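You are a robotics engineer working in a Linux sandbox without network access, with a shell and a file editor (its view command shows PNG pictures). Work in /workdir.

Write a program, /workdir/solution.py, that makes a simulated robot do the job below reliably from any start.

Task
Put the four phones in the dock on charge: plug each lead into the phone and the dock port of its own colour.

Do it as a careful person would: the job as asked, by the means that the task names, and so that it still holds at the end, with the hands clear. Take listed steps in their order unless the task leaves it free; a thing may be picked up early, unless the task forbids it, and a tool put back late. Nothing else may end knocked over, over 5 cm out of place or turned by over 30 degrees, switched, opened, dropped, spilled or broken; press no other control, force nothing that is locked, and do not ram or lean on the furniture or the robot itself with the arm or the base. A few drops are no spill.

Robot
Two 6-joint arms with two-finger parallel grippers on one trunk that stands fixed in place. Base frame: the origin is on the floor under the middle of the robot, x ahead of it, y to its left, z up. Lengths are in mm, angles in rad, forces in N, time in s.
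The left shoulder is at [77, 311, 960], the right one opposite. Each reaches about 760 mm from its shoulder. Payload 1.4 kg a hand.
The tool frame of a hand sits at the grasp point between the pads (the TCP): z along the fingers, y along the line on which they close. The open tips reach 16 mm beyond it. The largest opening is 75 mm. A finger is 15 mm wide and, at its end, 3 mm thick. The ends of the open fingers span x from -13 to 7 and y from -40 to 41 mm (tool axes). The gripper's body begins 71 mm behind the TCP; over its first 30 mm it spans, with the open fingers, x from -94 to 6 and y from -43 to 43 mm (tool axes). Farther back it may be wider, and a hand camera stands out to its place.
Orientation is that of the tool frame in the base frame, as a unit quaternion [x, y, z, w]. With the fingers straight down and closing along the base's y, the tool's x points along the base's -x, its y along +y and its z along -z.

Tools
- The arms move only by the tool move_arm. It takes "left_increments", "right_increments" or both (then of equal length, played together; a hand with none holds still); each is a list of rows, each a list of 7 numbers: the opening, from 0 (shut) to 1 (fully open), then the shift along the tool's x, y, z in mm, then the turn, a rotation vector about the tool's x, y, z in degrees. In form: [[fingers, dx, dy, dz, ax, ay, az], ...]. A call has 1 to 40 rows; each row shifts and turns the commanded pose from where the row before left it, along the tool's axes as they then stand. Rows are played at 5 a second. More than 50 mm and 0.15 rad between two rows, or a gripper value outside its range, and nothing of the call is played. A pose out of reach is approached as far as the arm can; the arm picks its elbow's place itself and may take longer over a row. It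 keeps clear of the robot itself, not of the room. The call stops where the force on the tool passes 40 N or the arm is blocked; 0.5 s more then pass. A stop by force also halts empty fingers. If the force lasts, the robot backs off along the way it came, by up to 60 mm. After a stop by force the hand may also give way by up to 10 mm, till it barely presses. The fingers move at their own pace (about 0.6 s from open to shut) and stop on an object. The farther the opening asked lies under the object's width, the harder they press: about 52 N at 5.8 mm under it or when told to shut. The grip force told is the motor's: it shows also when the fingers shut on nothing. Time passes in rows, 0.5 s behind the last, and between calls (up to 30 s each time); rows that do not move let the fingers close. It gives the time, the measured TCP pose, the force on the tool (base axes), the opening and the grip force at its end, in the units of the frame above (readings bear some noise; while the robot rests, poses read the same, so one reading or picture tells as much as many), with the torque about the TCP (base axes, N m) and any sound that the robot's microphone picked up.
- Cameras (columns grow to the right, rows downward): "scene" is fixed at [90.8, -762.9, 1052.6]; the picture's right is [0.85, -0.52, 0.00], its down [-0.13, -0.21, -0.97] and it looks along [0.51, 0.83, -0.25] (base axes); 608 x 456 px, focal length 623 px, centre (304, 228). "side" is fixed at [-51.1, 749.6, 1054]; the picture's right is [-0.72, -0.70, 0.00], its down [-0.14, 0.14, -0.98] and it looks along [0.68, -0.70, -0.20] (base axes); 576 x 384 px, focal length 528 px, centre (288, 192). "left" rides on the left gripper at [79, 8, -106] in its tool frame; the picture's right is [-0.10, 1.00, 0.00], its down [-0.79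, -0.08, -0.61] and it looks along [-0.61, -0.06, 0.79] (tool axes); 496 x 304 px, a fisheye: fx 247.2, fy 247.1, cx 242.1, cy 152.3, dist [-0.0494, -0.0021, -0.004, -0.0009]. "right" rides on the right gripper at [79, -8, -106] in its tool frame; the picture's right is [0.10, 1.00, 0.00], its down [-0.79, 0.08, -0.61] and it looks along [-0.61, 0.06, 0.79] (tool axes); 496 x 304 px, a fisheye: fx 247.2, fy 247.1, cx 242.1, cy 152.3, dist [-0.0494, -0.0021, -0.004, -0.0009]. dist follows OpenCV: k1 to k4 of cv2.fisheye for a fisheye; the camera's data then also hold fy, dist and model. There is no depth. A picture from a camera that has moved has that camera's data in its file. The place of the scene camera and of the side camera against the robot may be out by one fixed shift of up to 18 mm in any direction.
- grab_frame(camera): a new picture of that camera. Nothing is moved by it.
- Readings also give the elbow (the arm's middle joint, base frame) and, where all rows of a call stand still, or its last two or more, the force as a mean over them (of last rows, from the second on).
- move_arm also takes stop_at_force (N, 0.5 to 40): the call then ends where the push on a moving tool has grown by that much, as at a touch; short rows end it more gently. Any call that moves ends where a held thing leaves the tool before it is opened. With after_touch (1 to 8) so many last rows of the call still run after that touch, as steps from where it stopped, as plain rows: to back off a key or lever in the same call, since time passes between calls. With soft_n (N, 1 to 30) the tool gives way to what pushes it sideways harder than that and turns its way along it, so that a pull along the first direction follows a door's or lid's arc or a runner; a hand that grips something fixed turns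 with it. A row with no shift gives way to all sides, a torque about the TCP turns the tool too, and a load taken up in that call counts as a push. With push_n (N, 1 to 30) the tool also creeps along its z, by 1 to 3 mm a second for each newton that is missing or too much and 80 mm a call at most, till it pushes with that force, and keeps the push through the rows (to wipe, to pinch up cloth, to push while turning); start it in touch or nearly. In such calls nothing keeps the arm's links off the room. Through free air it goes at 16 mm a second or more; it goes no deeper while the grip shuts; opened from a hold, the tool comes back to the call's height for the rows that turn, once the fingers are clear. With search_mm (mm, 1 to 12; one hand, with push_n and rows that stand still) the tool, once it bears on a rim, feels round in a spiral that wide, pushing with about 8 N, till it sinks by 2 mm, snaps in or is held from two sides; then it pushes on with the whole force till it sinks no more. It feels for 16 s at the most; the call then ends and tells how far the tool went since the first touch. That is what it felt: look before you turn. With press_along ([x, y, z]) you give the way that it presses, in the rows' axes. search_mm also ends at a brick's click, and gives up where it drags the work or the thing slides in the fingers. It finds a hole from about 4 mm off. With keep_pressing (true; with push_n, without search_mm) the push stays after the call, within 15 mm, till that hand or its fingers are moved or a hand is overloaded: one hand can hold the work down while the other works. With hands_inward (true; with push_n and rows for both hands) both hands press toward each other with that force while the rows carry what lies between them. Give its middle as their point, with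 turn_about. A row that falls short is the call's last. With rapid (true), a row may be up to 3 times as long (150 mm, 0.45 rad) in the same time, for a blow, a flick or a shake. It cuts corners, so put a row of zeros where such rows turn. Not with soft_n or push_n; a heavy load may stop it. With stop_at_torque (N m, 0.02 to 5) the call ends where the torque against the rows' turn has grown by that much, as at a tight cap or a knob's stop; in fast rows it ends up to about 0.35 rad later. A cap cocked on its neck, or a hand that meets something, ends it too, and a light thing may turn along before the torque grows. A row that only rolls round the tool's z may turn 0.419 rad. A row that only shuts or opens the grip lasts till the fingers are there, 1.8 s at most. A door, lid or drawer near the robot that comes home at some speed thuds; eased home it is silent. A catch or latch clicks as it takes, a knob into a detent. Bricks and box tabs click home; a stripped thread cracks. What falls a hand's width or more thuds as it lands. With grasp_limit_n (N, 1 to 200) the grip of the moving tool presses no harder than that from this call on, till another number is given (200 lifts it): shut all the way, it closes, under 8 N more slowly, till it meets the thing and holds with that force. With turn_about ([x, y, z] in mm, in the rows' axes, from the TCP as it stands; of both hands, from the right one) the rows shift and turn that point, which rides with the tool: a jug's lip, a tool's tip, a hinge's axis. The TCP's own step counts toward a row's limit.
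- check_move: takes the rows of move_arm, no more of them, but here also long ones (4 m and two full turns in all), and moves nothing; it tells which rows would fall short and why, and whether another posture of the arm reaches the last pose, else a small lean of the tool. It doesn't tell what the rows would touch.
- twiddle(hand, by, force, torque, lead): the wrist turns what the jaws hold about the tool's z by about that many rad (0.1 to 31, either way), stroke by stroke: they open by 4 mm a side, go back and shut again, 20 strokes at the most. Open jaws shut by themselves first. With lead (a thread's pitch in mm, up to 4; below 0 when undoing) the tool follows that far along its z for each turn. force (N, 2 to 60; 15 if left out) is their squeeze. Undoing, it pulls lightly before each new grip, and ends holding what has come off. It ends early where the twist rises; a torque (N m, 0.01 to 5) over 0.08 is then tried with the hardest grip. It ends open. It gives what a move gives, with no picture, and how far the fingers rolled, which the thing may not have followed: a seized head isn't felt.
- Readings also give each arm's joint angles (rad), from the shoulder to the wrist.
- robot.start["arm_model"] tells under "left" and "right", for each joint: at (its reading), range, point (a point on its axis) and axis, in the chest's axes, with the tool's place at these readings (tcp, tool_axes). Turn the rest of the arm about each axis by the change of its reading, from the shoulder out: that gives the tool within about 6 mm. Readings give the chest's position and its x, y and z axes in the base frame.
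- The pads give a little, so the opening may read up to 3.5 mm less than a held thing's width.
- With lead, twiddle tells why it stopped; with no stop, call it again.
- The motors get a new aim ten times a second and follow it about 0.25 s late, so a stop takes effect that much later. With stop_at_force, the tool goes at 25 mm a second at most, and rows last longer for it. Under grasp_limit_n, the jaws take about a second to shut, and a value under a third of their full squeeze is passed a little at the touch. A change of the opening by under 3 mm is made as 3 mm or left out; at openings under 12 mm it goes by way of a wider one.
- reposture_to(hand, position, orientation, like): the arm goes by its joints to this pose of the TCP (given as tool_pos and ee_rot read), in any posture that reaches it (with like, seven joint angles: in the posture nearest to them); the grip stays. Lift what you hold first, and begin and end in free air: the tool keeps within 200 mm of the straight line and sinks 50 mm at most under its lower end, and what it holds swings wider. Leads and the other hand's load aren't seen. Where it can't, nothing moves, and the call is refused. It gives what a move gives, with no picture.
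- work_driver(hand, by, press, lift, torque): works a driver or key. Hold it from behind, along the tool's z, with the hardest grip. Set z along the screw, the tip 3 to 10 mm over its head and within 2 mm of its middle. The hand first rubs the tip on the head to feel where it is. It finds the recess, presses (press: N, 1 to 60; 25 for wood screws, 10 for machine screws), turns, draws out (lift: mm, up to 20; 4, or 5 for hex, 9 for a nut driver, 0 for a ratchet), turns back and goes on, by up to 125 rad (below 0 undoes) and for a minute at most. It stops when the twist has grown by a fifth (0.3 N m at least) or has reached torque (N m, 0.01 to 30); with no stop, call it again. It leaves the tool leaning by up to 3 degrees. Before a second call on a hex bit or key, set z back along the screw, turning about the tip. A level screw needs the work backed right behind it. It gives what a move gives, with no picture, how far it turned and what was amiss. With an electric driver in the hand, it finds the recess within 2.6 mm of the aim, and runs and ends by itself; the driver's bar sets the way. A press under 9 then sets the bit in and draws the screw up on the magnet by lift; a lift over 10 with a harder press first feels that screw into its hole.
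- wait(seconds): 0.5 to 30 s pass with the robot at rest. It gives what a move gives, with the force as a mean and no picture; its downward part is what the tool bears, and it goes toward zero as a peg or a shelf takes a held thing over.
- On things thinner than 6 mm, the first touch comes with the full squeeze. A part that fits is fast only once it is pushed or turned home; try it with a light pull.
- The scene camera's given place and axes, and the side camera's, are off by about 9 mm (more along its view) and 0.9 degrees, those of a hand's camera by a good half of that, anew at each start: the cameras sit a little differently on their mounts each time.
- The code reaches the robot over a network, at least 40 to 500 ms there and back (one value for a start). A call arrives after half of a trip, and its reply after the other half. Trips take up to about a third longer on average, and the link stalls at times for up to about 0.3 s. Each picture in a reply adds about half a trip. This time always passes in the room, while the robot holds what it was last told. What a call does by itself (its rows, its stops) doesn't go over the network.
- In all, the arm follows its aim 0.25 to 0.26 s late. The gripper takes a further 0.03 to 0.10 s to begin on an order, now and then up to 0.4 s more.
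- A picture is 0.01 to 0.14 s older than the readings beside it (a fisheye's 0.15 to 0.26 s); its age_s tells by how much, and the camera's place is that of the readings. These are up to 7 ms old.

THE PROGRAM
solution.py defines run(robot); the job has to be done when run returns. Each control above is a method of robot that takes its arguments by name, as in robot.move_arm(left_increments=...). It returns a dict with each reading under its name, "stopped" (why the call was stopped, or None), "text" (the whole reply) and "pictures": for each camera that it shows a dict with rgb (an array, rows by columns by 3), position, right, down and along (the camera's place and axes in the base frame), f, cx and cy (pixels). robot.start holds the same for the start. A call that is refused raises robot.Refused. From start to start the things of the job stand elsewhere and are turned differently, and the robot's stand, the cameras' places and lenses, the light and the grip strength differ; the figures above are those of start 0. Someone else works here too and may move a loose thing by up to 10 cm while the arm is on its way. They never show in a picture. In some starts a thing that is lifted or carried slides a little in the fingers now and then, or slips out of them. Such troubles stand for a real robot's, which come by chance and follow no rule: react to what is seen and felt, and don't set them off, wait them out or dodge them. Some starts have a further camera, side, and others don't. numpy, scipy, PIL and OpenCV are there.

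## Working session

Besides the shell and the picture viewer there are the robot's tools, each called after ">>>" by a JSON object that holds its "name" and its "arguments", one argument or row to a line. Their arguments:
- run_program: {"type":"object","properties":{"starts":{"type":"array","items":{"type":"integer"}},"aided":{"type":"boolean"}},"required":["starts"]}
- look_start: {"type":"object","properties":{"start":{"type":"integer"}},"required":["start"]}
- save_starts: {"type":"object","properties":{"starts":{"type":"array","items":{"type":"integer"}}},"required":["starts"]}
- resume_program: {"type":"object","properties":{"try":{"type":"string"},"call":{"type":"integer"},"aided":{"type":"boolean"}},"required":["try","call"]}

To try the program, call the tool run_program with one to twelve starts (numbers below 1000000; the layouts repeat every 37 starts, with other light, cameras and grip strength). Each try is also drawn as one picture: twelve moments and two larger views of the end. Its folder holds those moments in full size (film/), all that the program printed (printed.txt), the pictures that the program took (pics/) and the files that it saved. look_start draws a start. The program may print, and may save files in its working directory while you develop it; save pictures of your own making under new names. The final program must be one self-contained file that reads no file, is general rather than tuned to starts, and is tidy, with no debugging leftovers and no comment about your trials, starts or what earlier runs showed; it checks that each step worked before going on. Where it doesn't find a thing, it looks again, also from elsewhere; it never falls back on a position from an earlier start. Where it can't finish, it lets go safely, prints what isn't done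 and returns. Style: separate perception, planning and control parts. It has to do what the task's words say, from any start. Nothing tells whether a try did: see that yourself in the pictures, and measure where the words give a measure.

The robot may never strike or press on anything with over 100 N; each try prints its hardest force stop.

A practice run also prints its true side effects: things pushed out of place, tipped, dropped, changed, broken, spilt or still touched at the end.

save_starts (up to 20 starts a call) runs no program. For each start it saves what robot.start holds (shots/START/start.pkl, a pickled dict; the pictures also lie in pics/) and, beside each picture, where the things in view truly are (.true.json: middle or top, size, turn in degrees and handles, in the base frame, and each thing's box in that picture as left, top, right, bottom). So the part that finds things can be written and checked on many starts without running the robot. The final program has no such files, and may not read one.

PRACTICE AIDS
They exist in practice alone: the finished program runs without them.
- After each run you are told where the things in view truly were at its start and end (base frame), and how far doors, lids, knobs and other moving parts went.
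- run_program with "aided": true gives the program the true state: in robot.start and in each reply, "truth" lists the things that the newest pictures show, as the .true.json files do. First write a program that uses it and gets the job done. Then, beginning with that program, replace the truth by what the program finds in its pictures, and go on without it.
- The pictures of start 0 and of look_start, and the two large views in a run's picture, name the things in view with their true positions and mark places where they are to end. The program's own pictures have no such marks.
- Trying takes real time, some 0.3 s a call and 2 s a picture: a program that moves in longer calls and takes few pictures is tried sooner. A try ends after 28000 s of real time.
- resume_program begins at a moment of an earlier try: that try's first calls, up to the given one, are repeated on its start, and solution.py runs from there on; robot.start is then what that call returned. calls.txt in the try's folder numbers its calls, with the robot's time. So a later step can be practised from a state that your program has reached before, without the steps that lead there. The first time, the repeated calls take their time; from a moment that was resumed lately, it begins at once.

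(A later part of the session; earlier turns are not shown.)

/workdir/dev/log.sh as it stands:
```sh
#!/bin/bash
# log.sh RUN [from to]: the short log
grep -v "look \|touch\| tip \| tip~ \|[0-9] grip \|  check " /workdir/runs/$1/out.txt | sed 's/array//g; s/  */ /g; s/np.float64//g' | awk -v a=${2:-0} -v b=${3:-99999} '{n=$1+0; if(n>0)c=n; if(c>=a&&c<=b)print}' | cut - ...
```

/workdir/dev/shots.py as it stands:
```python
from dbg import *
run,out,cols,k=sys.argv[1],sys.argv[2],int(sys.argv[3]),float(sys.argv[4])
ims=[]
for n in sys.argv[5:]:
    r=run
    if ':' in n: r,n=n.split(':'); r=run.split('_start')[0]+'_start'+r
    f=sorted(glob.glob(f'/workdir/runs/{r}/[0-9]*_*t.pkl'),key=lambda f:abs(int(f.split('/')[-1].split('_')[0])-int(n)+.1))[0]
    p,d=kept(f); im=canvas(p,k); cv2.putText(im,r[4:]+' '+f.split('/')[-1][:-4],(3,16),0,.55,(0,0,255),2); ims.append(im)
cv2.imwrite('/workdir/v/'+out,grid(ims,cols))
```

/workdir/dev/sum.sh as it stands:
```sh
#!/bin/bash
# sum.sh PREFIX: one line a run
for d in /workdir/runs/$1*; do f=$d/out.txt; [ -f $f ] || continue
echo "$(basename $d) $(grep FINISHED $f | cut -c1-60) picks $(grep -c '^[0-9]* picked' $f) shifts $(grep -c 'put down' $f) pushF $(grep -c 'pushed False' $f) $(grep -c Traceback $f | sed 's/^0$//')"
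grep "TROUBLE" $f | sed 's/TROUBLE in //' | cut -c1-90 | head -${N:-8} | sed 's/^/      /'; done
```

>>> {"name": "run_program", "arguments": {
  "starts": [2,4,7,8,11,13,16,20,22,23,25,36],
  "aided": true
}}

```text
start 2: the program ran to its end; ended at 732 s after 638 calls; force stops 0; side effects: none; picture: runs/031_start2/film.png
truly, at the start (base frame, mm): yellow lead middle [398.0, 293.0, 722.0]; wide yellow plug middle [489.0, 299.0, 725.0], turned -99.0 degrees; slim yellow plug middle [476.0, 253.0, 724.0], turned -103.0 degrees; purple lead middle [513.0, 277.0, 722.0]; wide purple plug middle [598.0, 259.0, 724.0], turned -115.0 degrees; slim purple plug middle [582.0, 221.0, 724.0], turned -116.0 degrees; green lead middle [400.0, -300.0, 722.0]; wide green plug middle [486.0, -284.0, 724.0], turned -93.0 degrees; slim green plug middle [484.0, -326.0, 724.0], turned -93.0 degrees; orange lead middle [514.0, -338.0, 722.0]; wide orange plug middle [595.0, -315.0, 724.0], turned -127.0 degrees; slim orange plug middle [570.0, -348.0, 724.0], turned -127.0 degrees; ultraviolet curing lamp plug middle [690.0, 508.0, 805.0], turned 0.0 degrees
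truly, at the end (base frame, mm): yellow lead middle [330.0, 32.0, 616.0]; wide yellow plug middle [343.0, 18.0, 533.0], turned 129.0 degrees; slim yellow plug middle [321.0, 43.0, 527.0], turned 135.0 degrees; purple lead middle [357.0, 24.0, 720.0]; wide purple plug middle [423.0, 44.0, 742.0], turned -84.0 degrees; slim purple plug middle [427.0, 4.0, 771.0], turned -84.0 degrees; green lead middle [354.0, -77.0, 749.0]; wide green plug middle [360.0, -159.0, 730.0], turned 177.0 degrees; slim green plug middle [436.0, -80.0, 771.0], turned -84.0 degrees; orange lead middle [387.0, -212.0, 780.0]; wide orange plug middle [448.0, -201.0, 742.0], turned -84.0 degrees; slim orange plug middle [444.0, -161.0, 771.0], turned -84.0 degrees; yellow phone middle [501.0, 93.0, 771.0], turned -84.0 degrees; orange phone middle [526.0, -152.0, 771.0], turned -84.0 degrees; microfibre cloth middle [696.0, -377.0, 723.0], its own corners [[765.0, -444.0, 723.0], [761.0, -314.0, 725.0], [631.0, -313.0, 723.0], [635.0, -442.0, 723.0]], 100% lying open; curing lamp key middle [695.0, 240.0, 784.0], slid to -0.0 (shut 0.0, open 2.0)
truly, parts that move: curing lamp key slides from 0 (shut) to 2 (open) mm: -0 at the start, -0 to -0 on the way, -0 at the end
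Not done: the wide plug of the yellow lead is not in its port.
Not done: the slim plug of the yellow lead is not in its port.
Not done: the wide plug of the green lead is not in its port.

start 4: the program ran to its end; ended at 1043 s after 883 calls; force stops 1, the hardest at 40 N; side effects: none; picture: runs/031_start4/film.png
truly, at the start (base frame, mm): yellow lead middle [379.0, 282.0, 722.0]; wide yellow plug middle [443.0, 343.0, 724.0], turned -60.0 degrees; slim yellow plug middle [464.0, 306.0, 724.0], turned -60.0 degrees; purple lead middle [459.0, 269.0, 725.0]; wide purple plug middle [543.0, 299.0, 724.0], turned -87.0 degrees; slim purple plug middle [545.0, 257.0, 724.0], turned -87.0 degrees; green lead middle [395.0, -234.0, 722.0]; wide green plug middle [479.0, -209.0, 724.0], turned -87.0 degrees; slim green plug middle [482.0, -251.0, 724.0], turned -87.0 degrees; orange lead middle [334.0, -331.0, 722.0]; wide orange plug middle [414.0, -293.0, 724.0], turned -79.0 degrees; slim orange plug middle [422.0, -334.0, 724.0], turned -79.0 degrees; orange phone middle [437.0, -104.0, 771.0], turned -99.0 degrees; green phone middle [450.0, -23.0, 771.0], turned -99.0 degrees; charging dock middle [459.0, 17.0, 748.0], turned -99.0 degrees; purple phone middle [462.0, 58.0, 771.0], turned -99.0 degrees
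truly, at the end (base frame, mm): yellow lead middle [313.0, 183.0, 746.0]; wide yellow plug middle [400.0, 192.0, 742.0], turned -99.0 degrees; slim yellow plug middle [394.0, 152.0, 771.0], turned -99.0 degrees; purple lead middle [305.0, 116.0, 752.0]; wide purple plug middle [387.0, 111.0, 742.0], turned -99.0 degrees; slim purple plug middle [381.0, 71.0, 771.0], turned -98.0 degrees; green lead middle [286.0, -29.0, 746.0]; wide green plug middle [363.0, -51.0, 742.0], turned -99.0 degrees; slim green plug middle [369.0, -11.0, 771.0], turned -99.0 degrees; orange lead middle [274.0, -102.0, 744.0]; wide orange plug middle [350.0, -132.0, 742.0], turned -99.0 degrees; slim orange plug middle [357.0, -92.0, 771.0], turned -99.0 degrees; orange phone middle [438.0, -104.0, 771.0], turned -99.0 degrees; yellow phone middle [475.0, 139.0, 771.0], turned -99.0 degrees; curing lamp key middle [645.0, 290.0, 784.0], slid to -0.0 (shut 0.0, open 2.0); ultraviolet curing lamp middle [645.0, 330.0, 752.0], turned -90.0 degrees
truly, parts that move: curing lamp key slides from 0 (shut) to 2 (open) mm: -0 at the start, -0 to -0 on the way, -0 at the end
Setback: there is no way to the port.
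Setback: the right arm was held up.

start 7: the program ran to its end; ended at 1115 s after 983 calls; force stops 1, the hardest at 40 N; side effects: none; picture: runs/031_start7/film.png
truly, at the start (base frame, mm): yellow lead middle [501.0, 459.0, 722.0]; wide yellow plug middle [589.0, 454.0, 724.0], turned -108.0 degrees; slim yellow plug middle [577.0, 413.0, 724.0], turned -108.0 degrees; purple lead middle [427.0, 392.0, 722.0]; wide purple plug middle [514.0, 382.0, 724.0], turned -110.0 degrees; slim purple plug middle [500.0, 343.0, 724.0], turned -110.0 degrees; green lead middle [675.0, -97.0, 722.0]; wide green plug middle [761.0, -77.0, 724.0], turned -91.0 degrees; slim green plug middle [761.0, -119.0, 724.0], turned -91.0 degrees; orange lead middle [455.0, -267.0, 722.0]; wide orange plug middle [522.0, -210.0, 724.0], turned -63.0 degrees; slim orange plug middle [541.0, -247.0, 724.0], turned -63.0 degrees
truly, at the end (base frame, mm): yellow lead middle [424.0, 276.0, 742.0]; wide yellow plug middle [510.0, 291.0, 742.0], turned -93.0 degrees; slim yellow plug middle [507.0, 250.0, 771.0], turned -92.0 degrees; purple lead middle [421.0, 191.0, 742.0]; wide purple plug middle [506.0, 209.0, 742.0], turned -92.0 degrees; slim purple plug middle [504.0, 167.0, 771.0], turned -92.0 degrees; green lead middle [675.0, -97.0, 722.0]; wide green plug middle [761.0, -77.0, 724.0], turned -91.0 degrees; slim green plug middle [761.0, -119.0, 724.0], turned -91.0 degrees; orange lead middle [417.0, -14.0, 746.0]; wide orange plug middle [496.0, -37.0, 742.0], turned -93.0 degrees; slim orange plug middle [498.0, 4.0, 771.0], turned -92.0 degrees; orange phone middle [580.0, 1.0, 771.0], turned -92.0 degrees; yellow phone middle [589.0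, 247.0, 771.0], turned -92.0 degrees; curing lamp key middle [745.0, 390.0, 784.0], slid to -0.0 (shut 0.0, open 2.0); ultraviolet curing lamp middle [745.0, 430.0, 752.0], turned -90.0 degrees
truly, parts that move: curing lamp key slides from 0 (shut) to 2 (open) mm: -0 at the start, -0 to -0 on the way, -0 at the end
Setback: the dock is not where it was.
Setback: the cord lies too near the dock.
Setback: the cord lies too near the dock.
Setback: the cord lies too near the dock.
Setback: the cord lies too near the dock.
Setback: the cord lies too near the dock.
Not done: the wide plug of the green lead is not in its port.
Not done: the slim plug of the green lead is not in its port.

start 8: the program ran to its end; ended at 1019 s after 833 calls; force stops 0; side effects: none; picture: runs/031_start8/film.png
truly, at the start (base frame, mm): yellow lead middle [390.0, 366.0, 722.0]; wide yellow plug middle [469.0, 406.0, 724.0], turned -77.0 degrees; slim yellow plug middle [479.0, 365.0, 724.0], turned -78.0 degrees; purple lead middle [465.0, 314.0, 722.0]; wide purple plug middle [553.0, 307.0, 724.0], turned -108.0 degrees; slim purple plug middle [540.0, 267.0, 724.0], turned -108.0 degrees; green lead middle [542.0, -241.0, 726.0]; wide green plug middle [614.0, -191.0, 724.0], turned -70.0 degrees; slim green plug middle [629.0, -231.0, 724.0], turned -70.0 degrees; orange lead middle [462.0, -240.0, 722.0]; wide orange plug middle [546.0, -264.0, 724.0], turned -119.0 degrees; slim orange plug middle [526.0, -301.0, 724.0], turned -119.0 degrees; orange phone middle [471.0, -101.0, 771.0], turned -95.0 degrees; green phone middle [479.0, -19.0, 771.0], turned -95.0 degrees; charging dock middle [486.0, 22.0, 748.0], turned -95.0 degrees; purple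 phone middle [486.0, 63.0, 771.0], turned -95.0 degrees
truly, at the end (base frame, mm): yellow lead middle [330.0, 181.0, 742.0]; wide yellow plug middle [416.0, 193.0, 742.0], turned -95.0 degrees; slim yellow plug middle [412.0, 153.0, 770.0], turned -95.0 degrees; purple lead middle [324.0, 100.0, 740.0]; wide purple plug middle [409.0, 111.0, 742.0], turned -95.0 degrees; slim purple plug middle [405.0, 71.0, 771.0], turned -95.0 degrees; green lead middle [319.0, -50.0, 753.0]; wide green plug middle [393.0, -52.0, 742.0], turned -96.0 degrees; slim green plug middle [397.0, -12.0, 771.0], turned -95.0 degrees; orange lead middle [314.0, -81.0, 737.0]; wide orange plug middle [345.0, -160.0, 724.0], turned -169.0 degrees; slim orange plug middle [390.0, -93.0, 771.0], turned -95.0 degrees; curing lamp key middle [645.0, 290.0, 784.0], slid to -0.0 (shut 0.0, open 2.0); ultraviolet curing lamp middle [645.0, 330.0, 752.0], turned -90.0 degrees; yellow phone middle [494.0, 145.0, 771.0], turned -96.0 degrees; orange phone middle [472.0, -101.0, 771.0], turned -95.0 degrees
truly, parts that move: curing lamp key slides from 0 (shut) to 2 (open) mm: -0 at the start, -0 to -0 on the way, -0 at the end
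Not done: the wide plug of the orange lead is not in its port.

start 11: the program ran to its end; ended at 815 s after 577 calls; force stops 0; side effects: none; picture: runs/031_start11/film.png
truly, at the start (base frame, mm): yellow lead middle [355.0, 371.0, 722.0]; wide yellow plug middle [443.0, 375.0, 724.0], turned -101.0 degrees; slim yellow plug middle [435.0, 333.0, 724.0], turned -101.0 degrees; purple lead middle [360.0, 288.0, 722.0]; wide purple plug middle [448.0, 296.0, 724.0], turned -99.0 degrees; slim purple plug middle [442.0, 255.0, 724.0], turned -99.0 degrees; green lead middle [376.0, -296.0, 723.0]; wide green plug middle [442.0, -233.0, 724.0], turned -60.0 degrees; slim green plug middle [452.0, -264.0, 725.0], turned -48.0 degrees; orange lead middle [442.0, -337.0, 724.0]; wide orange plug middle [530.0, -329.0, 724.0], turned -98.0 degrees; slim orange plug middle [523.0, -371.0, 724.0], turned -99.0 degrees; yellow phone middle [470.0, 127.0, 771.0], turned -82.0 degrees; purple phone middle [482.0, 45.0, 771.0], turned -82.0 degrees; orange phone middle [505.0, -117.0, 771.0], turned -82.0 degrees; green phone middle [494.0, -36.0, 771.0], turned -82.0 degrees
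truly, at the end (base frame, mm): yellow lead middle [303.0, 124.0, 743.0]; wide yellow plug middle [383.0, 156.0, 742.0], turned -82.0 degrees; slim yellow plug middle [389.0, 116.0, 771.0], turned -82.0 degrees; purple lead middle [315.0, 44.0, 743.0]; wide purple plug middle [395.0, 74.0, 742.0], turned -82.0 degrees; slim purple plug middle [401.0, 34.0, 771.0], turned -82.0 degrees; green lead middle [342.0, -90.0, 740.0]; wide green plug middle [418.0, -88.0, 742.0], turned -82.0 degrees; slim green plug middle [413.0, -49.0, 771.0], turned -81.0 degrees; orange lead middle [344.0, -166.0, 725.0]; wide orange plug middle [405.0, -230.0, 724.0], turned -148.0 degrees; slim orange plug middle [369.0, -249.0, 724.0], turned -148.0 degrees; yellow phone middle [470.0, 127.0, 771.0], turned -82.0 degrees; orange phone middle [506.0, -117.0, 771.0], turned -82.0 degrees; microfibre cloth middle [646.0, -327.0, 723.0], its own corners [[715.0, -394.0, 723.0], [711.0, -264.0, 725.0], [581.0, -263.0, 723.0], [585.0, -392.0, 723.0]], 100% lying open; curing lamp key middle [645.0, 290.0, 784.0], slid to -0.0 (shut 0.0, open 2.0)
truly, parts that move: curing lamp key slides from 0 (shut) to 2 (open) mm: -0 at the start, -0 to -0 on the way, -0 at the end
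Not done: the wide plug of the orange lead is not in its port.
Not done: the slim plug of the orange lead is not in its port.

start 13: the program ran to its end; ended at 903 s after 559 calls; force stops 0; side effects: none; picture: runs/031_start13/film.png
truly, at the start (base frame, mm): yellow lead middle [453.0, 425.0, 722.0]; wide yellow plug middle [510.0, 492.0, 724.0], turned -54.0 degrees; slim yellow plug middle [535.0, 458.0, 724.0], turned -54.0 degrees; purple lead middle [411.0, 358.0, 722.0]; wide purple plug middle [497.0, 377.0, 724.0], turned -90.0 degrees; slim purple plug middle [496.0, 335.0, 724.0], turned -92.0 degrees; green lead middle [343.0, -140.0, 722.0]; wide green plug middle [429.0, -122.0, 724.0], turned -92.0 degrees; slim green plug middle [428.0, -164.0, 724.0], turned -92.0 degrees; orange lead middle [546.0, -125.0, 722.0]; wide orange plug middle [624.0, -84.0, 724.0], turned -76.0 degrees; slim orange plug middle [634.0, -125.0, 724.0], turned -76.0 degrees; teal phone middle [665.0, -390.0, 724.0], turned 86.0 degrees; red phone middle [665.0, -500.0, 724.0], turned 98.0 degrees
truly, at the end (base frame, mm): yellow lead middle [335.0, 265.0, 743.0]; wide yellow plug middle [421.0, 280.0, 742.0], turned -94.0 degrees; slim yellow plug middle [418.0, 239.0, 771.0], turned -94.0 degrees; purple lead middle [330.0, 182.0, 742.0]; wide purple plug middle [415.0, 199.0, 742.0], turned -94.0 degrees; slim purple plug middle [413.0, 158.0, 771.0], turned -94.0 degrees; green lead middle [326.0, 61.0, 746.0]; wide green plug middle [404.0, 35.0, 742.0], turned -94.0 degrees; slim green plug middle [407.0, 76.0, 771.0], turned -94.0 degrees; orange lead middle [320.0, -29.0, 745.0]; wide orange plug middle [399.0, -47.0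, 742.0], turned -94.0 degrees; slim orange plug middle [401.0, -7.0, 770.0], turned -94.0 degrees; curing lamp key middle [645.0, 390.0, 784.0], slid to -0.0 (shut 0.0, open 2.0); ultraviolet curing lamp middle [645.0, 430.0, 752.0], turned -90.0 degrees; yellow phone middle [500.0, 234.0, 771.0], turned -94.0 degrees; orange phone middle [484.0, -13.0, 771.0], turned -94.0 degrees
truly, parts that move: curing lamp key slides from 0 (shut) to 2 (open) mm: -0 at the start, -0 to -0 on the way, -0 at the end

start 16: the program ran to its end; ended at 890 s after 750 calls; force stops 0; side effects: none; picture: runs/031_start16/film.png
truly, at the start (base frame, mm): yellow lead middle [498.0, 530.0, 722.0]; wide yellow plug middle [581.0, 499.0, 724.0], turned -124.0 degrees; slim yellow plug middle [557.0, 464.0, 724.0], turned -124.0 degrees; purple lead middle [457.0, 334.0, 722.0]; wide purple plug middle [531.0, 382.0, 724.0], turned -71.0 degrees; slim purple plug middle [545.0, 342.0, 724.0], turned -71.0 degrees; green lead middle [435.0, -121.0, 722.0]; wide green plug middle [523.0, -116.0, 724.0], turned -100.0 degrees; slim green plug middle [516.0, -157.0, 724.0], turned -100.0 degrees; orange lead middle [607.0, -166.0, 722.0]; wide orange plug middle [664.0, -99.0, 724.0], turned -54.0 degrees; slim orange plug middle [689.0, -133.0, 724.0], turned -54.0 degrees; red phone middle [715.0, -500.0, 724.0], turned 98.0 degrees; teal phone middle [715.0, -390.0, 724.0], turned 86.0 degrees; yellow phone middle [497.0, 237.0, 771.0], turned -87.0 degrees
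truly, at the end (base frame, mm): yellow lead middle [331.0, 252.0, 743.0]; wide yellow plug middle [414.0, 275.0, 742.0], turned -88.0 degrees; slim yellow plug middle [416.0, 234.0, 771.0], turned -87.0 degrees; purple lead middle [335.0, 167.0, 743.0]; wide purple plug middle [418.0, 193.0, 742.0], turned -88.0 degrees; slim purple plug middle [420.0, 152.0, 771.0], turned -88.0 degrees; green lead middle [343.0, 50.0, 746.0]; wide green plug middle [423.0, 31.0, 742.0], turned -94.0 degrees; slim green plug middle [423.0, 70.0, 771.0], turned -87.0 degrees; orange lead middle [350.0, -49.0, 745.0]; wide orange plug middle [428.0, -53.0, 742.0], turned -88.0 degrees; slim orange plug middle [427.0, -13.0, 771.0], turned -88.0 degrees; orange phone middle [509.0, -10.0, 771.0], turned -88.0 degrees; yellow phone middle [499.0, 237.0, 771.0], turned -88.0 degrees; curing lamp key middle [695.0, 390.0, 784.0], slid to -0.0 (shut 0.0, open 2.0); ultraviolet curing lamp middle [695.0, 430.0, 752.0], turned -90.0 degrees
truly, parts that move: curing lamp key slides from 0 (shut) to 2 (open) mm: -0 at the start, -0 to -0 on the way, -0 at the end; new phone battery pull tab turns from -9 (shut) to 180 (open) degrees: -9 at the start, -9 to -9 on the way, -9 at the end
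Not done: the wide plug of the green lead is not in its port.

start 20: the program ran to its end; ended at 886 s after 606 calls; force stops 0; side effects: none; picture: runs/031_start20/film.png
truly, at the start (base frame, mm): yellow lead middle [476.0, 276.0, 722.0]; wide yellow plug middle [533.0, 343.0, 724.0], turned -54.0 degrees; slim yellow plug middle [558.0, 309.0, 724.0], turned -54.0 degrees; purple lead middle [563.0, 304.0, 723.0]; wide purple plug middle [652.0, 322.0, 724.0], turned -101.0 degrees; slim purple plug middle [644.0, 280.0, 724.0], turned -101.0 degrees; green lead middle [421.0, -237.0, 722.0]; wide green plug middle [505.0, -211.0, 724.0], turned -86.0 degrees; slim green plug middle [508.0, -252.0, 724.0], turned -86.0 degrees; orange lead middle [674.0, -229.0, 722.0]; wide orange plug middle [755.0, -193.0, 724.0], turned -80.0 degrees; slim orange plug middle [763.0, -235.0, 724.0], turned -80.0 degrees
truly, at the end (base frame, mm): yellow lead middle [399.0, 146.0, 742.0]; wide yellow plug middle [482.0, 169.0, 742.0], turned -89.0 degrees; slim yellow plug middle [483.0, 129.0, 771.0], turned -89.0 degrees; purple lead middle [401.0, 64.0, 741.0]; wide purple plug middle [484.0, 87.0, 742.0], turned -89.0 degrees; slim purple plug middle [484.0, 47.0, 771.0], turned -88.0 degrees; green lead middle [407.0, -59.0, 746.0]; wide green plug middle [488.0, -77.0, 742.0], turned -89.0 degrees; slim green plug middle [487.0, -37.0, 771.0], turned -88.0 degrees; orange lead middle [408.0, -140.0, 750.0]; wide orange plug middle [490.0, -159.0, 742.0], turned -89.0 degrees; slim orange plug middle [489.0, -119.0, 771.0], turned -89.0 degrees; yellow phone middle [565.0, 130.0, 771.0], turned -89.0 degrees; orange phone middle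 [571.0, -117.0, 771.0], turned -89.0 degrees; ultraviolet curing lamp middle [745.0, 330.0, 752.0], turned -90.0 degrees; microfibre cloth middle [746.0, -327.0, 723.0], its own corners [[815.0, -394.0, 723.0], [811.0, -264.0, 725.0], [681.0, -262.0, 723.0], [685.0, -392.0, 723.0]], 100% lying open
truly, parts that move: curing lamp key slides from 0 (shut) to 2 (open) mm: -0 at the start, -0 to -0 on the way, -0 at the end

start 22: the program ran to its end; ended at 1049 s after 823 calls; force stops 0; side effects: none; picture: runs/031_start22/film.png
truly, at the start (base frame, mm): yellow lead middle [492.0, 324.0, 722.0]; wide yellow plug middle [576.0, 352.0, 724.0], turned -85.0 degrees; slim yellow plug middle [579.0, 310.0, 724.0], turned -85.0 degrees; purple lead middle [556.0, 178.0, 722.0]; wide purple plug middle [625.0, 233.0, 724.0], turned -66.0 degrees; slim purple plug middle [643.0, 194.0, 724.0], turned -66.0 degrees; green lead middle [466.0, -255.0, 722.0]; wide green plug middle [554.0, -257.0, 724.0], turned -105.0 degrees; slim green plug middle [543.0, -298.0, 724.0], turned -105.0 degrees; orange lead middle [530.0, -426.0, 722.0]; wide orange plug middle [606.0, -382.0, 724.0], turned -74.0 degrees; slim orange plug middle [618.0, -423.0, 724.0], turned -74.0 degrees; orange phone middle [544.0, -160.0, 771.0], turned -94.0 degrees; green phone middle [550.0, -78.0, 771.0], turned -94.0 degrees; purple phone middle [555.0, 4.0, 772.0], turned -94.0 degrees; charging dock middle [556.0, -37.0, 749.0], turned -94.0 degrees
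truly, at the end (base frame, mm): yellow lead middle [380.0, 108.0, 742.0]; wide yellow plug middle [464.0, 125.0, 742.0], turned -91.0 degrees; slim yellow plug middle [463.0, 85.0, 771.0], turned -91.0 degrees; purple lead middle [414.0, 21.0, 731.0]; wide purple plug middle [462.0, 43.0, 742.0], turned -89.0 degrees; slim purple plug middle [461.0, 4.0, 771.0], turned -93.0 degrees; green lead middle [381.0, -100.0, 746.0]; wide green plug middle [460.0, -121.0, 742.0], turned -91.0 degrees; slim green plug middle [461.0, -81.0, 771.0], turned -91.0 degrees; orange lead middle [380.0, -187.0, 746.0]; wide orange plug middle [459.0, -203.0, 742.0], turned -91.0 degrees; slim orange plug middle [460.0, -162.0, 771.0], turned -91.0 degrees; orange phone middle [542.0, -163.0, 771.0], turned -91.0 degrees; yellow phone middle [545.0, 84.0, 771.0], turned -91.0 degrees; curing lamp key middle [745.0, 240.0, 784.0], slid to -0.0 (shut 0.0, open 2.0); ultraviolet curing lamp middle [745.0, 280.0, 752.0], turned -90.0 degrees
truly, parts that move: curing lamp key slides from 0 (shut) to 2 (open) mm: -0 at the start, -0 to -0 on the way, -0 at the end
Setback: the left arm was held up.

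start 23: the program ran to its end; ended at 1299 s after 981 calls; force stops 1, the hardest at 40 N; side effects: none; picture: runs/031_start23/film.png
truly, at the start (base frame, mm): yellow lead middle [442.0, 329.0, 722.0]; wide yellow plug middle [527.0, 305.0, 724.0], turned -120.0 degrees; slim yellow plug middle [506.0, 269.0, 724.0], turned -119.0 degrees; purple lead middle [519.0, 229.0, 722.0]; wide purple plug middle [606.0, 247.0, 724.0], turned -91.0 degrees; slim purple plug middle [604.0, 205.0, 724.0], turned -92.0 degrees; green lead middle [629.0, -276.0, 722.0]; wide green plug middle [706.0, -234.0, 724.0], turned -76.0 degrees; slim green plug middle [717.0, -275.0, 724.0], turned -76.0 degrees; orange lead middle [492.0, -351.0, 722.0]; wide orange plug middle [580.0, -360.0, 724.0], turned -110.0 degrees; slim orange plug middle [566.0, -400.0, 724.0], turned -110.0 degrees; ultraviolet curing lamp plug middle [690.0, 508.0, 805.0], turned 0.0 degrees
truly, at the end (base frame, mm): yellow lead middle [375.0, 121.0, 742.0]; wide yellow plug middle [459.0, 141.0, 742.0], turned -90.0 degrees; slim yellow plug middle [458.0, 101.0, 771.0], turned -90.0 degrees; purple lead middle [373.0, 44.0, 742.0]; wide purple plug middle [459.0, 60.0, 742.0], turned -90.0 degrees; slim purple plug middle [454.0, 20.0, 771.0], turned -91.0 degrees; green lead middle [382.0, -97.0, 747.0]; wide green plug middle [460.0, -105.0, 742.0], turned -90.0 degrees; slim green plug middle [460.0, -65.0, 771.0], turned -89.0 degrees; orange lead middle [381.0, -170.0, 747.0]; wide orange plug middle [461.0, -187.0, 742.0], turned -90.0 degrees; slim orange plug middle [461.0, -146.0, 771.0], turned -90.0 degrees; yellow phone middle [540.0, 102.0, 771.0],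 turned -90.0 degrees; orange phone middle [543.0, -145.0, 771.0], turned -90.0 degrees; curing lamp key middle [695.0, 240.0, 784.0], slid to -0.0 (shut 0.0, open 2.0); ultraviolet curing lamp middle [695.0, 280.0, 752.0], turned -90.0 degrees
truly, parts that move: curing lamp key slides from 0 (shut) to 2 (open) mm: -0 at the start, -0 to -0 on the way, -0 at the end; new phone battery pull tab turns from -9 (shut) to 180 (open) degrees: -9 at the start, -9 to -9 on the way, -9 at the end
Setback: the right arm was held up.
Setback: the cord is not where it was.
Setback: the plug is not between the fingers.
Setback: the grip closed to 14.9 mm on the slim plug.
Setback: the plug has tipped in the fingers.

start 25: the program ran to its end; ended at 716 s after 583 calls; force stops 0; side effects: none; picture: runs/031_start25/film.png
truly, at the start (base frame, mm): yellow lead middle [485.0, 538.0, 722.0]; wide yellow plug middle [573.0, 536.0, 724.0], turned -105.0 degrees; slim yellow plug middle [562.0, 495.0, 724.0], turned -105.0 degrees; purple lead middle [513.0, 440.0, 722.0]; wide purple plug middle [601.0, 448.0, 724.0], turned -98.0 degrees; slim purple plug middle [595.0, 407.0, 724.0], turned -98.0 degrees; green lead middle [481.0, -90.0, 722.0]; wide green plug middle [568.0, -72.0, 724.0], turned -92.0 degrees; slim green plug middle [567.0, -114.0, 724.0], turned -92.0 degrees; orange lead middle [420.0, -141.0, 722.0]; wide orange plug middle [506.0, -159.0, 724.0], turned -115.0 degrees; slim orange plug middle [489.0, -197.0, 724.0], turned -115.0 degrees
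truly, at the end (base frame, mm): yellow lead middle [435.0, 302.0, 743.0]; wide yellow plug middle [519.0, 325.0, 742.0], turned -89.0 degrees; slim yellow plug middle [520.0, 283.0, 771.0], turned -89.0 degrees; purple lead middle [437.0, 224.0, 742.0]; wide purple plug middle [521.0, 244.0, 742.0], turned -89.0 degrees; slim purple plug middle [521.0, 202.0, 771.0], turned -89.0 degrees; green lead middle [435.0, 21.0, 727.0]; wide green plug middle [523.0, 79.0, 742.0], turned -89.0 degrees; slim green plug middle [491.0, -82.0, 724.0], turned -140.0 degrees; orange lead middle [445.0, 17.0, 746.0]; wide orange plug middle [525.0, -3.0, 742.0], turned -89.0 degrees; slim orange plug middle [524.0, 38.0, 771.0], turned -89.0 degrees; yellow phone middle [602.0, 285.0, 771.0], turned -89.0 degrees; curing lamp key middle [745.0, 440.0, 784.0], slid to -0.0 (shut 0.0, open 2.0); ultraviolet curing lamp middle [745.0, 480.0, 752.0], turned -90.0 degrees; orange phone middle [606.0, 40.0, 771.0], turned -89.0 degrees
truly, parts that move: curing lamp key slides from 0 (shut) to 2 (open) mm: -0 at the start, -0 to -0 on the way, -0 at the end
Not done: the slim plug of the green lead is not in its port.

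start 36: the program ran to its end; ended at 1057 s after 819 calls; force stops 2, the hardest at 40 N; side effects: none; picture: runs/031_start36/film.png
truly, at the start (base frame, mm): yellow lead middle [399.0, 353.0, 722.0]; wide yellow plug middle [464.0, 413.0, 724.0], turned -61.0 degrees; slim yellow plug middle [484.0, 376.0, 724.0], turned -61.0 degrees; purple lead middle [478.0, 300.0, 722.0]; wide purple plug middle [560.0, 332.0, 724.0], turned -83.0 degrees; slim purple plug middle [566.0, 290.0, 724.0], turned -83.0 degrees; green lead middle [534.0, -157.0, 722.0]; wide green plug middle [622.0, -150.0, 724.0], turned -99.0 degrees; slim green plug middle [616.0, -191.0, 724.0], turned -99.0 degrees; orange lead middle [469.0, -165.0, 723.0]; wide orange plug middle [556.0, -153.0, 725.0], turned -95.0 degrees; slim orange plug middle [552.0, -195.0, 724.0], turned -95.0 degrees; purple phone middle [468.0, 116.0, 771.0], turned -89.0 degrees; yellow phone middle [467.0, 198.0, 771.0], turned -89.0 degrees; green phone middle [469.0, 34.0, 771.0], turned -89.0 degrees; charging dock middle [472.0, 75.0, 748.0], turned -89.0 degrees
truly, at the end (base frame, mm): yellow lead middle [302.0, 214.0, 742.0]; wide yellow plug middle [385.0, 236.0, 742.0], turned -89.0 degrees; slim yellow plug middle [387.0, 194.0, 771.0], turned -88.0 degrees; purple lead middle [305.0, 132.0, 742.0]; wide purple plug middle [388.0, 154.0, 742.0], turned -88.0 degrees; slim purple plug middle [389.0, 114.0, 771.0], turned -88.0 degrees; green lead middle [320.0, -13.0, 741.0]; wide green plug middle [394.0, -10.0, 742.0], turned -89.0 degrees; slim green plug middle [392.0, 29.0, 771.0], turned -85.0 degrees; orange lead middle [317.0, -67.0, 744.0]; wide orange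 plug middle [396.0, -92.0, 742.0], turned -88.0 degrees; slim orange plug middle [395.0, -51.0, 771.0], turned -88.0 degrees; orange phone middle [477.0, -48.0, 771.0], turned -88.0 degrees; yellow phone middle [469.0, 197.0, 771.0], turned -88.0 degrees; curing lamp key middle [645.0, 340.0, 784.0], slid to -0.0 (shut 0.0, open 2.0); ultraviolet curing lamp middle [645.0, 380.0, 752.0], turned -90.0 degrees
truly, parts that move: curing lamp key slides from 0 (shut) to 2 (open) mm: -0 at the start, -0 to -0 on the way, -0 at the end; new phone battery pull tab turns from -9 (shut) to 180 (open) degrees: -9 at the start, -9 to -9 on the way, -9 at the end
Setback: the right arm was held up.
```

```bash
cd /workdir; bash dev/sum.sh 031
```

```text
031_start11 FINISHED 6 calls 577 clock 814.4 picks 6 shifts 0 pushF 0 
031_start13 FINISHED 8 calls 559 clock 903.3 picks 8 shifts 0 pushF 0 
031_start16 FINISHED 7 calls 750 clock 890.0 picks 9 shifts 1 pushF 0 
031_start2 FINISHED 5 calls 638 clock 732.0 picks 7 shifts 2 pushF 0 
031_start20 FINISHED 8 calls 606 clock 885.5 picks 8 shifts 2 pushF 0 
031_start22 FINISHED 8 calls 823 clock 1048.5 picks 13 shifts 4 pushF 0 
      70 put_down the left arm was held up
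031_start23 FINISHED 8 calls 981 clock 1299.2 picks 12 shifts 5 pushF 0 
      504 pinch_cord the cord is not where it was
      554 pick_up the plug is not between the fingers
      683 close_on the grip closed to 14.9 mm on the slim plug
      742 examine_plug the plug has tipped in the fingers
031_start25 FINISHED 7 calls 583 clock 715.5 picks 7 shifts 0 pushF 0 
031_start36 FINISHED 8 calls 819 clock 1056.8 picks 12 shifts 4 pushF 0 
      506 touch_bench the right arm was held up
031_start4 FINISHED 8 calls 883 clock 1042.7 picks 10 shifts 3 pushF 0 
      646 plan_carry there is no way to the port
      790 close_on the right arm was held up
031_start7 FINISHED 6 calls 983 clock 1114.7 picks 8 shifts 2 pushF 0 
      329 sight_dock the dock is not where it was
      501 pinch_cord the cord lies too near the dock
      594 pinch_cord the cord lies too near the dock
      629 pinch_cord the cord lies too near the dock
      837 pinch_cord the cord lies too near the dock
      875 pinch_cord the cord lies too near the dock
031_start8 FINISHED 7 calls 833 clock 1018.9 picks 9 shifts 3 pushF 0 
```

```bash
cd /workdir/dev; cat > s.sh <<'E'
#!/bin/bash
# s.sh RUN from to: very short log, repeated lines dropped
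bash /workdir/dev/log.sh "$@" | grep -v "in hand\|lined up\| hold \|heard\|frozen\|located" | sed "s/'//g; s/\[ /[/g; s/\. / /g; s/\.,/,/g; s/\.\]/]/g; s/[()]//g" | awk '{k=$0; sub(/^ *[0-9]+ /,"",k); if(!(k in seen) || $1+0>seen[k]+60) print; seen[k]=$1+0}'
E
bash s.sh 031_start2 0 460 | head -90
```

```text
50 room 0
== connect 1 t 37
 53 plugs purple [wide, [193, 272, 4, -29], 0.94, slim, [173, 235, 4, -30], 0.81]
 56 plugs purple [wide, [194, 272, 2, -30], 0.84, slim, [174, 235, 2, -31], 0.85]
66 picked slim w 11.8 [1.9 -0.9 -0.2] 0.85, 0.85
 67 carry [[173, 234, 22], [173, 250, 22], [-51, 250, 22], [-51, 41, 22], [-21, 41, 22], [-21, 41, 33]]
 92 pushed True [-0.3 -0.1 2.2] [-13, 42, 51], -1, 90
104 seated slim purple -0.3 [1.0, 0.56, 0.44] {wide: [21, 256, 4], 43, 90, slim: [-13, 42, 51], -1, 90}
 107 plugs purple [wide, [29, 266, 4, 44], 0.99]
 110 plugs purple [wide, [31, 266, 4, 43], 0.96]
118 picked wide w 14.6 [0.5 -1.1 0.1] 0.86, 0.86
 119 carry [[30, 266, 22], [30, 266, 22], [-53, 250, 22], [-53, 123, 22], [-23, 123, 22], [-23, 123, 22]]
 148 pushed True [0 0.4 2.5] [-13, 82, 22], 0, 90
160 seated wide purple 0.5 [1.0, 0.55, 0.45] {wide: [-13, 82, 22], 0, 90, slim: [-13, 42, 51], 0, 91}
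== connect 0 t 137
 163 plugs yellow [slim, [-32, 191, 5, 53], 0.75]
 166 plugs yellow []
 172 plugs yellow [wide, [-32, 194, 4, 57], 0.79, slim, [-11, 183, 4, 64], 0.74]
 172 plan grip slim fussy None
 175 plan shift slim fussy [-20 166 4 74 -29 -19] 22.0 [-67 197 4 65 -29 -19]
 177 plugs yellow [wide, [-32, 197, 3, 56], 0.92, slim, [-10, 185, 3, 62], 0.93]
184 picked slim w 12.4 [-0.6 -1.3 0.9] 0.67, 0.67
196 put down [-67.1 197.3 4.1 64.6 -28.6 -19.4]
== connect 2 t 186
 230 plugs green [wide, [31, -253, 3, -7], 0.89, slim, [5, -250, 4, 170], 0.51]
 233 plan shift slim fussy [8 -251 0 -10 -18 0] 22.0 [-13 -329 -0 -125 -18 0]
 235 plugs green [wide, [31, -253, 3, -9], 0.93, slim, [23, -296, 4, -12], 0.62]
250 picked slim w 14.9 [-0.8 -1 0.2] 0.47, 0.47
259 put down [-12.7 -328.6 -0 -125 -18 0 ]
 264 plugs green []
 273 plugs green [slim, [24, -296, 4, -18], 0.91]
 276 plugs green [wide, [-17, -349, 3, -86], 0.86, slim, [24, -298, 4, -22], 0.86]
 279 plugs green [wide, [-16, -351, 3, -89], 0.92, slim, [26, -298, 3, -21], 0.75]
288 picked slim w 11.8 [-1.7 -1.1 0.2] 0.85, 0.88
 289 carry [[25, -297, 22], [25, -297, 22], [-51, -250, 22], [-51, -41, 22], [-21, -41, 22], [-21, -41, 33]]
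 315 pushed True [0.1 1 3.2] [-14, -42, 51], 0, 91
327 seated slim green -0.1 [1.0, 0.39, 0.28] {wide: [-98, -113, 10], -99, 70, slim: [-14, -42, 51], 0, 91}
 336 plugs green [wide, [-97, -128, 4, -96], 0.9]
 336 plan grip wide fussy None
 340 plan shift wide fussy None
 343 plan pull wide fussy None
 343 plan grip wide None
 347 plan shift wide None
 350 plan pull wide None
== connect 3 t 296
 353 plugs orange [wide, [134, -301, 4, -37], 0.8, slim, [105, -333, 3, -39], 0.91]
 356 plugs orange [wide, [133, -301, 3, -42], 0.93, slim, [104, -334, 2, -46], 0.77]
363 picked wide w 14.8 [-0.7 -1 -0.1] 0.83, 0.83
 364 carry [[130, -300, 22], [130, -300, 22], [-53, -250, 22], [-53, -205, 22], [-23, -205, 22], [-23, -205, 22]]
 394 pushed True [-1.1 -0.6 4.2] [-15, -164, 22], 0, 90
406 seated wide orange -0.2 [1.0, 0.5, 0.4] {wide: [-15, -164, 22], 0, 90, slim: [13, -305, 4], -64, 90}
 409 plugs orange [slim, [20, -316, 3, -62], 0.85]
 412 plugs orange [slim, [21, -319, 3, -63], 0.9]
422 picked slim w 11.8 [-0 -1 0.1] 0.97, 0.97
 423 carry [[19, -318, 42], [19, -318, 42], [-51, -250, 42], [-51, -123, 42], [-21, -123, 42], [-21, -123, 33]]
 459 pushed True [-0.5 -0.1 4.9] [-14, -124, 51], 0, 90
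```

```bash
cd /workdir/dev; python3 shots.py 031_start2 a1.png 3 1.0 53 104 160 172 201 230 327 336 459
```

```text
(no output)
```

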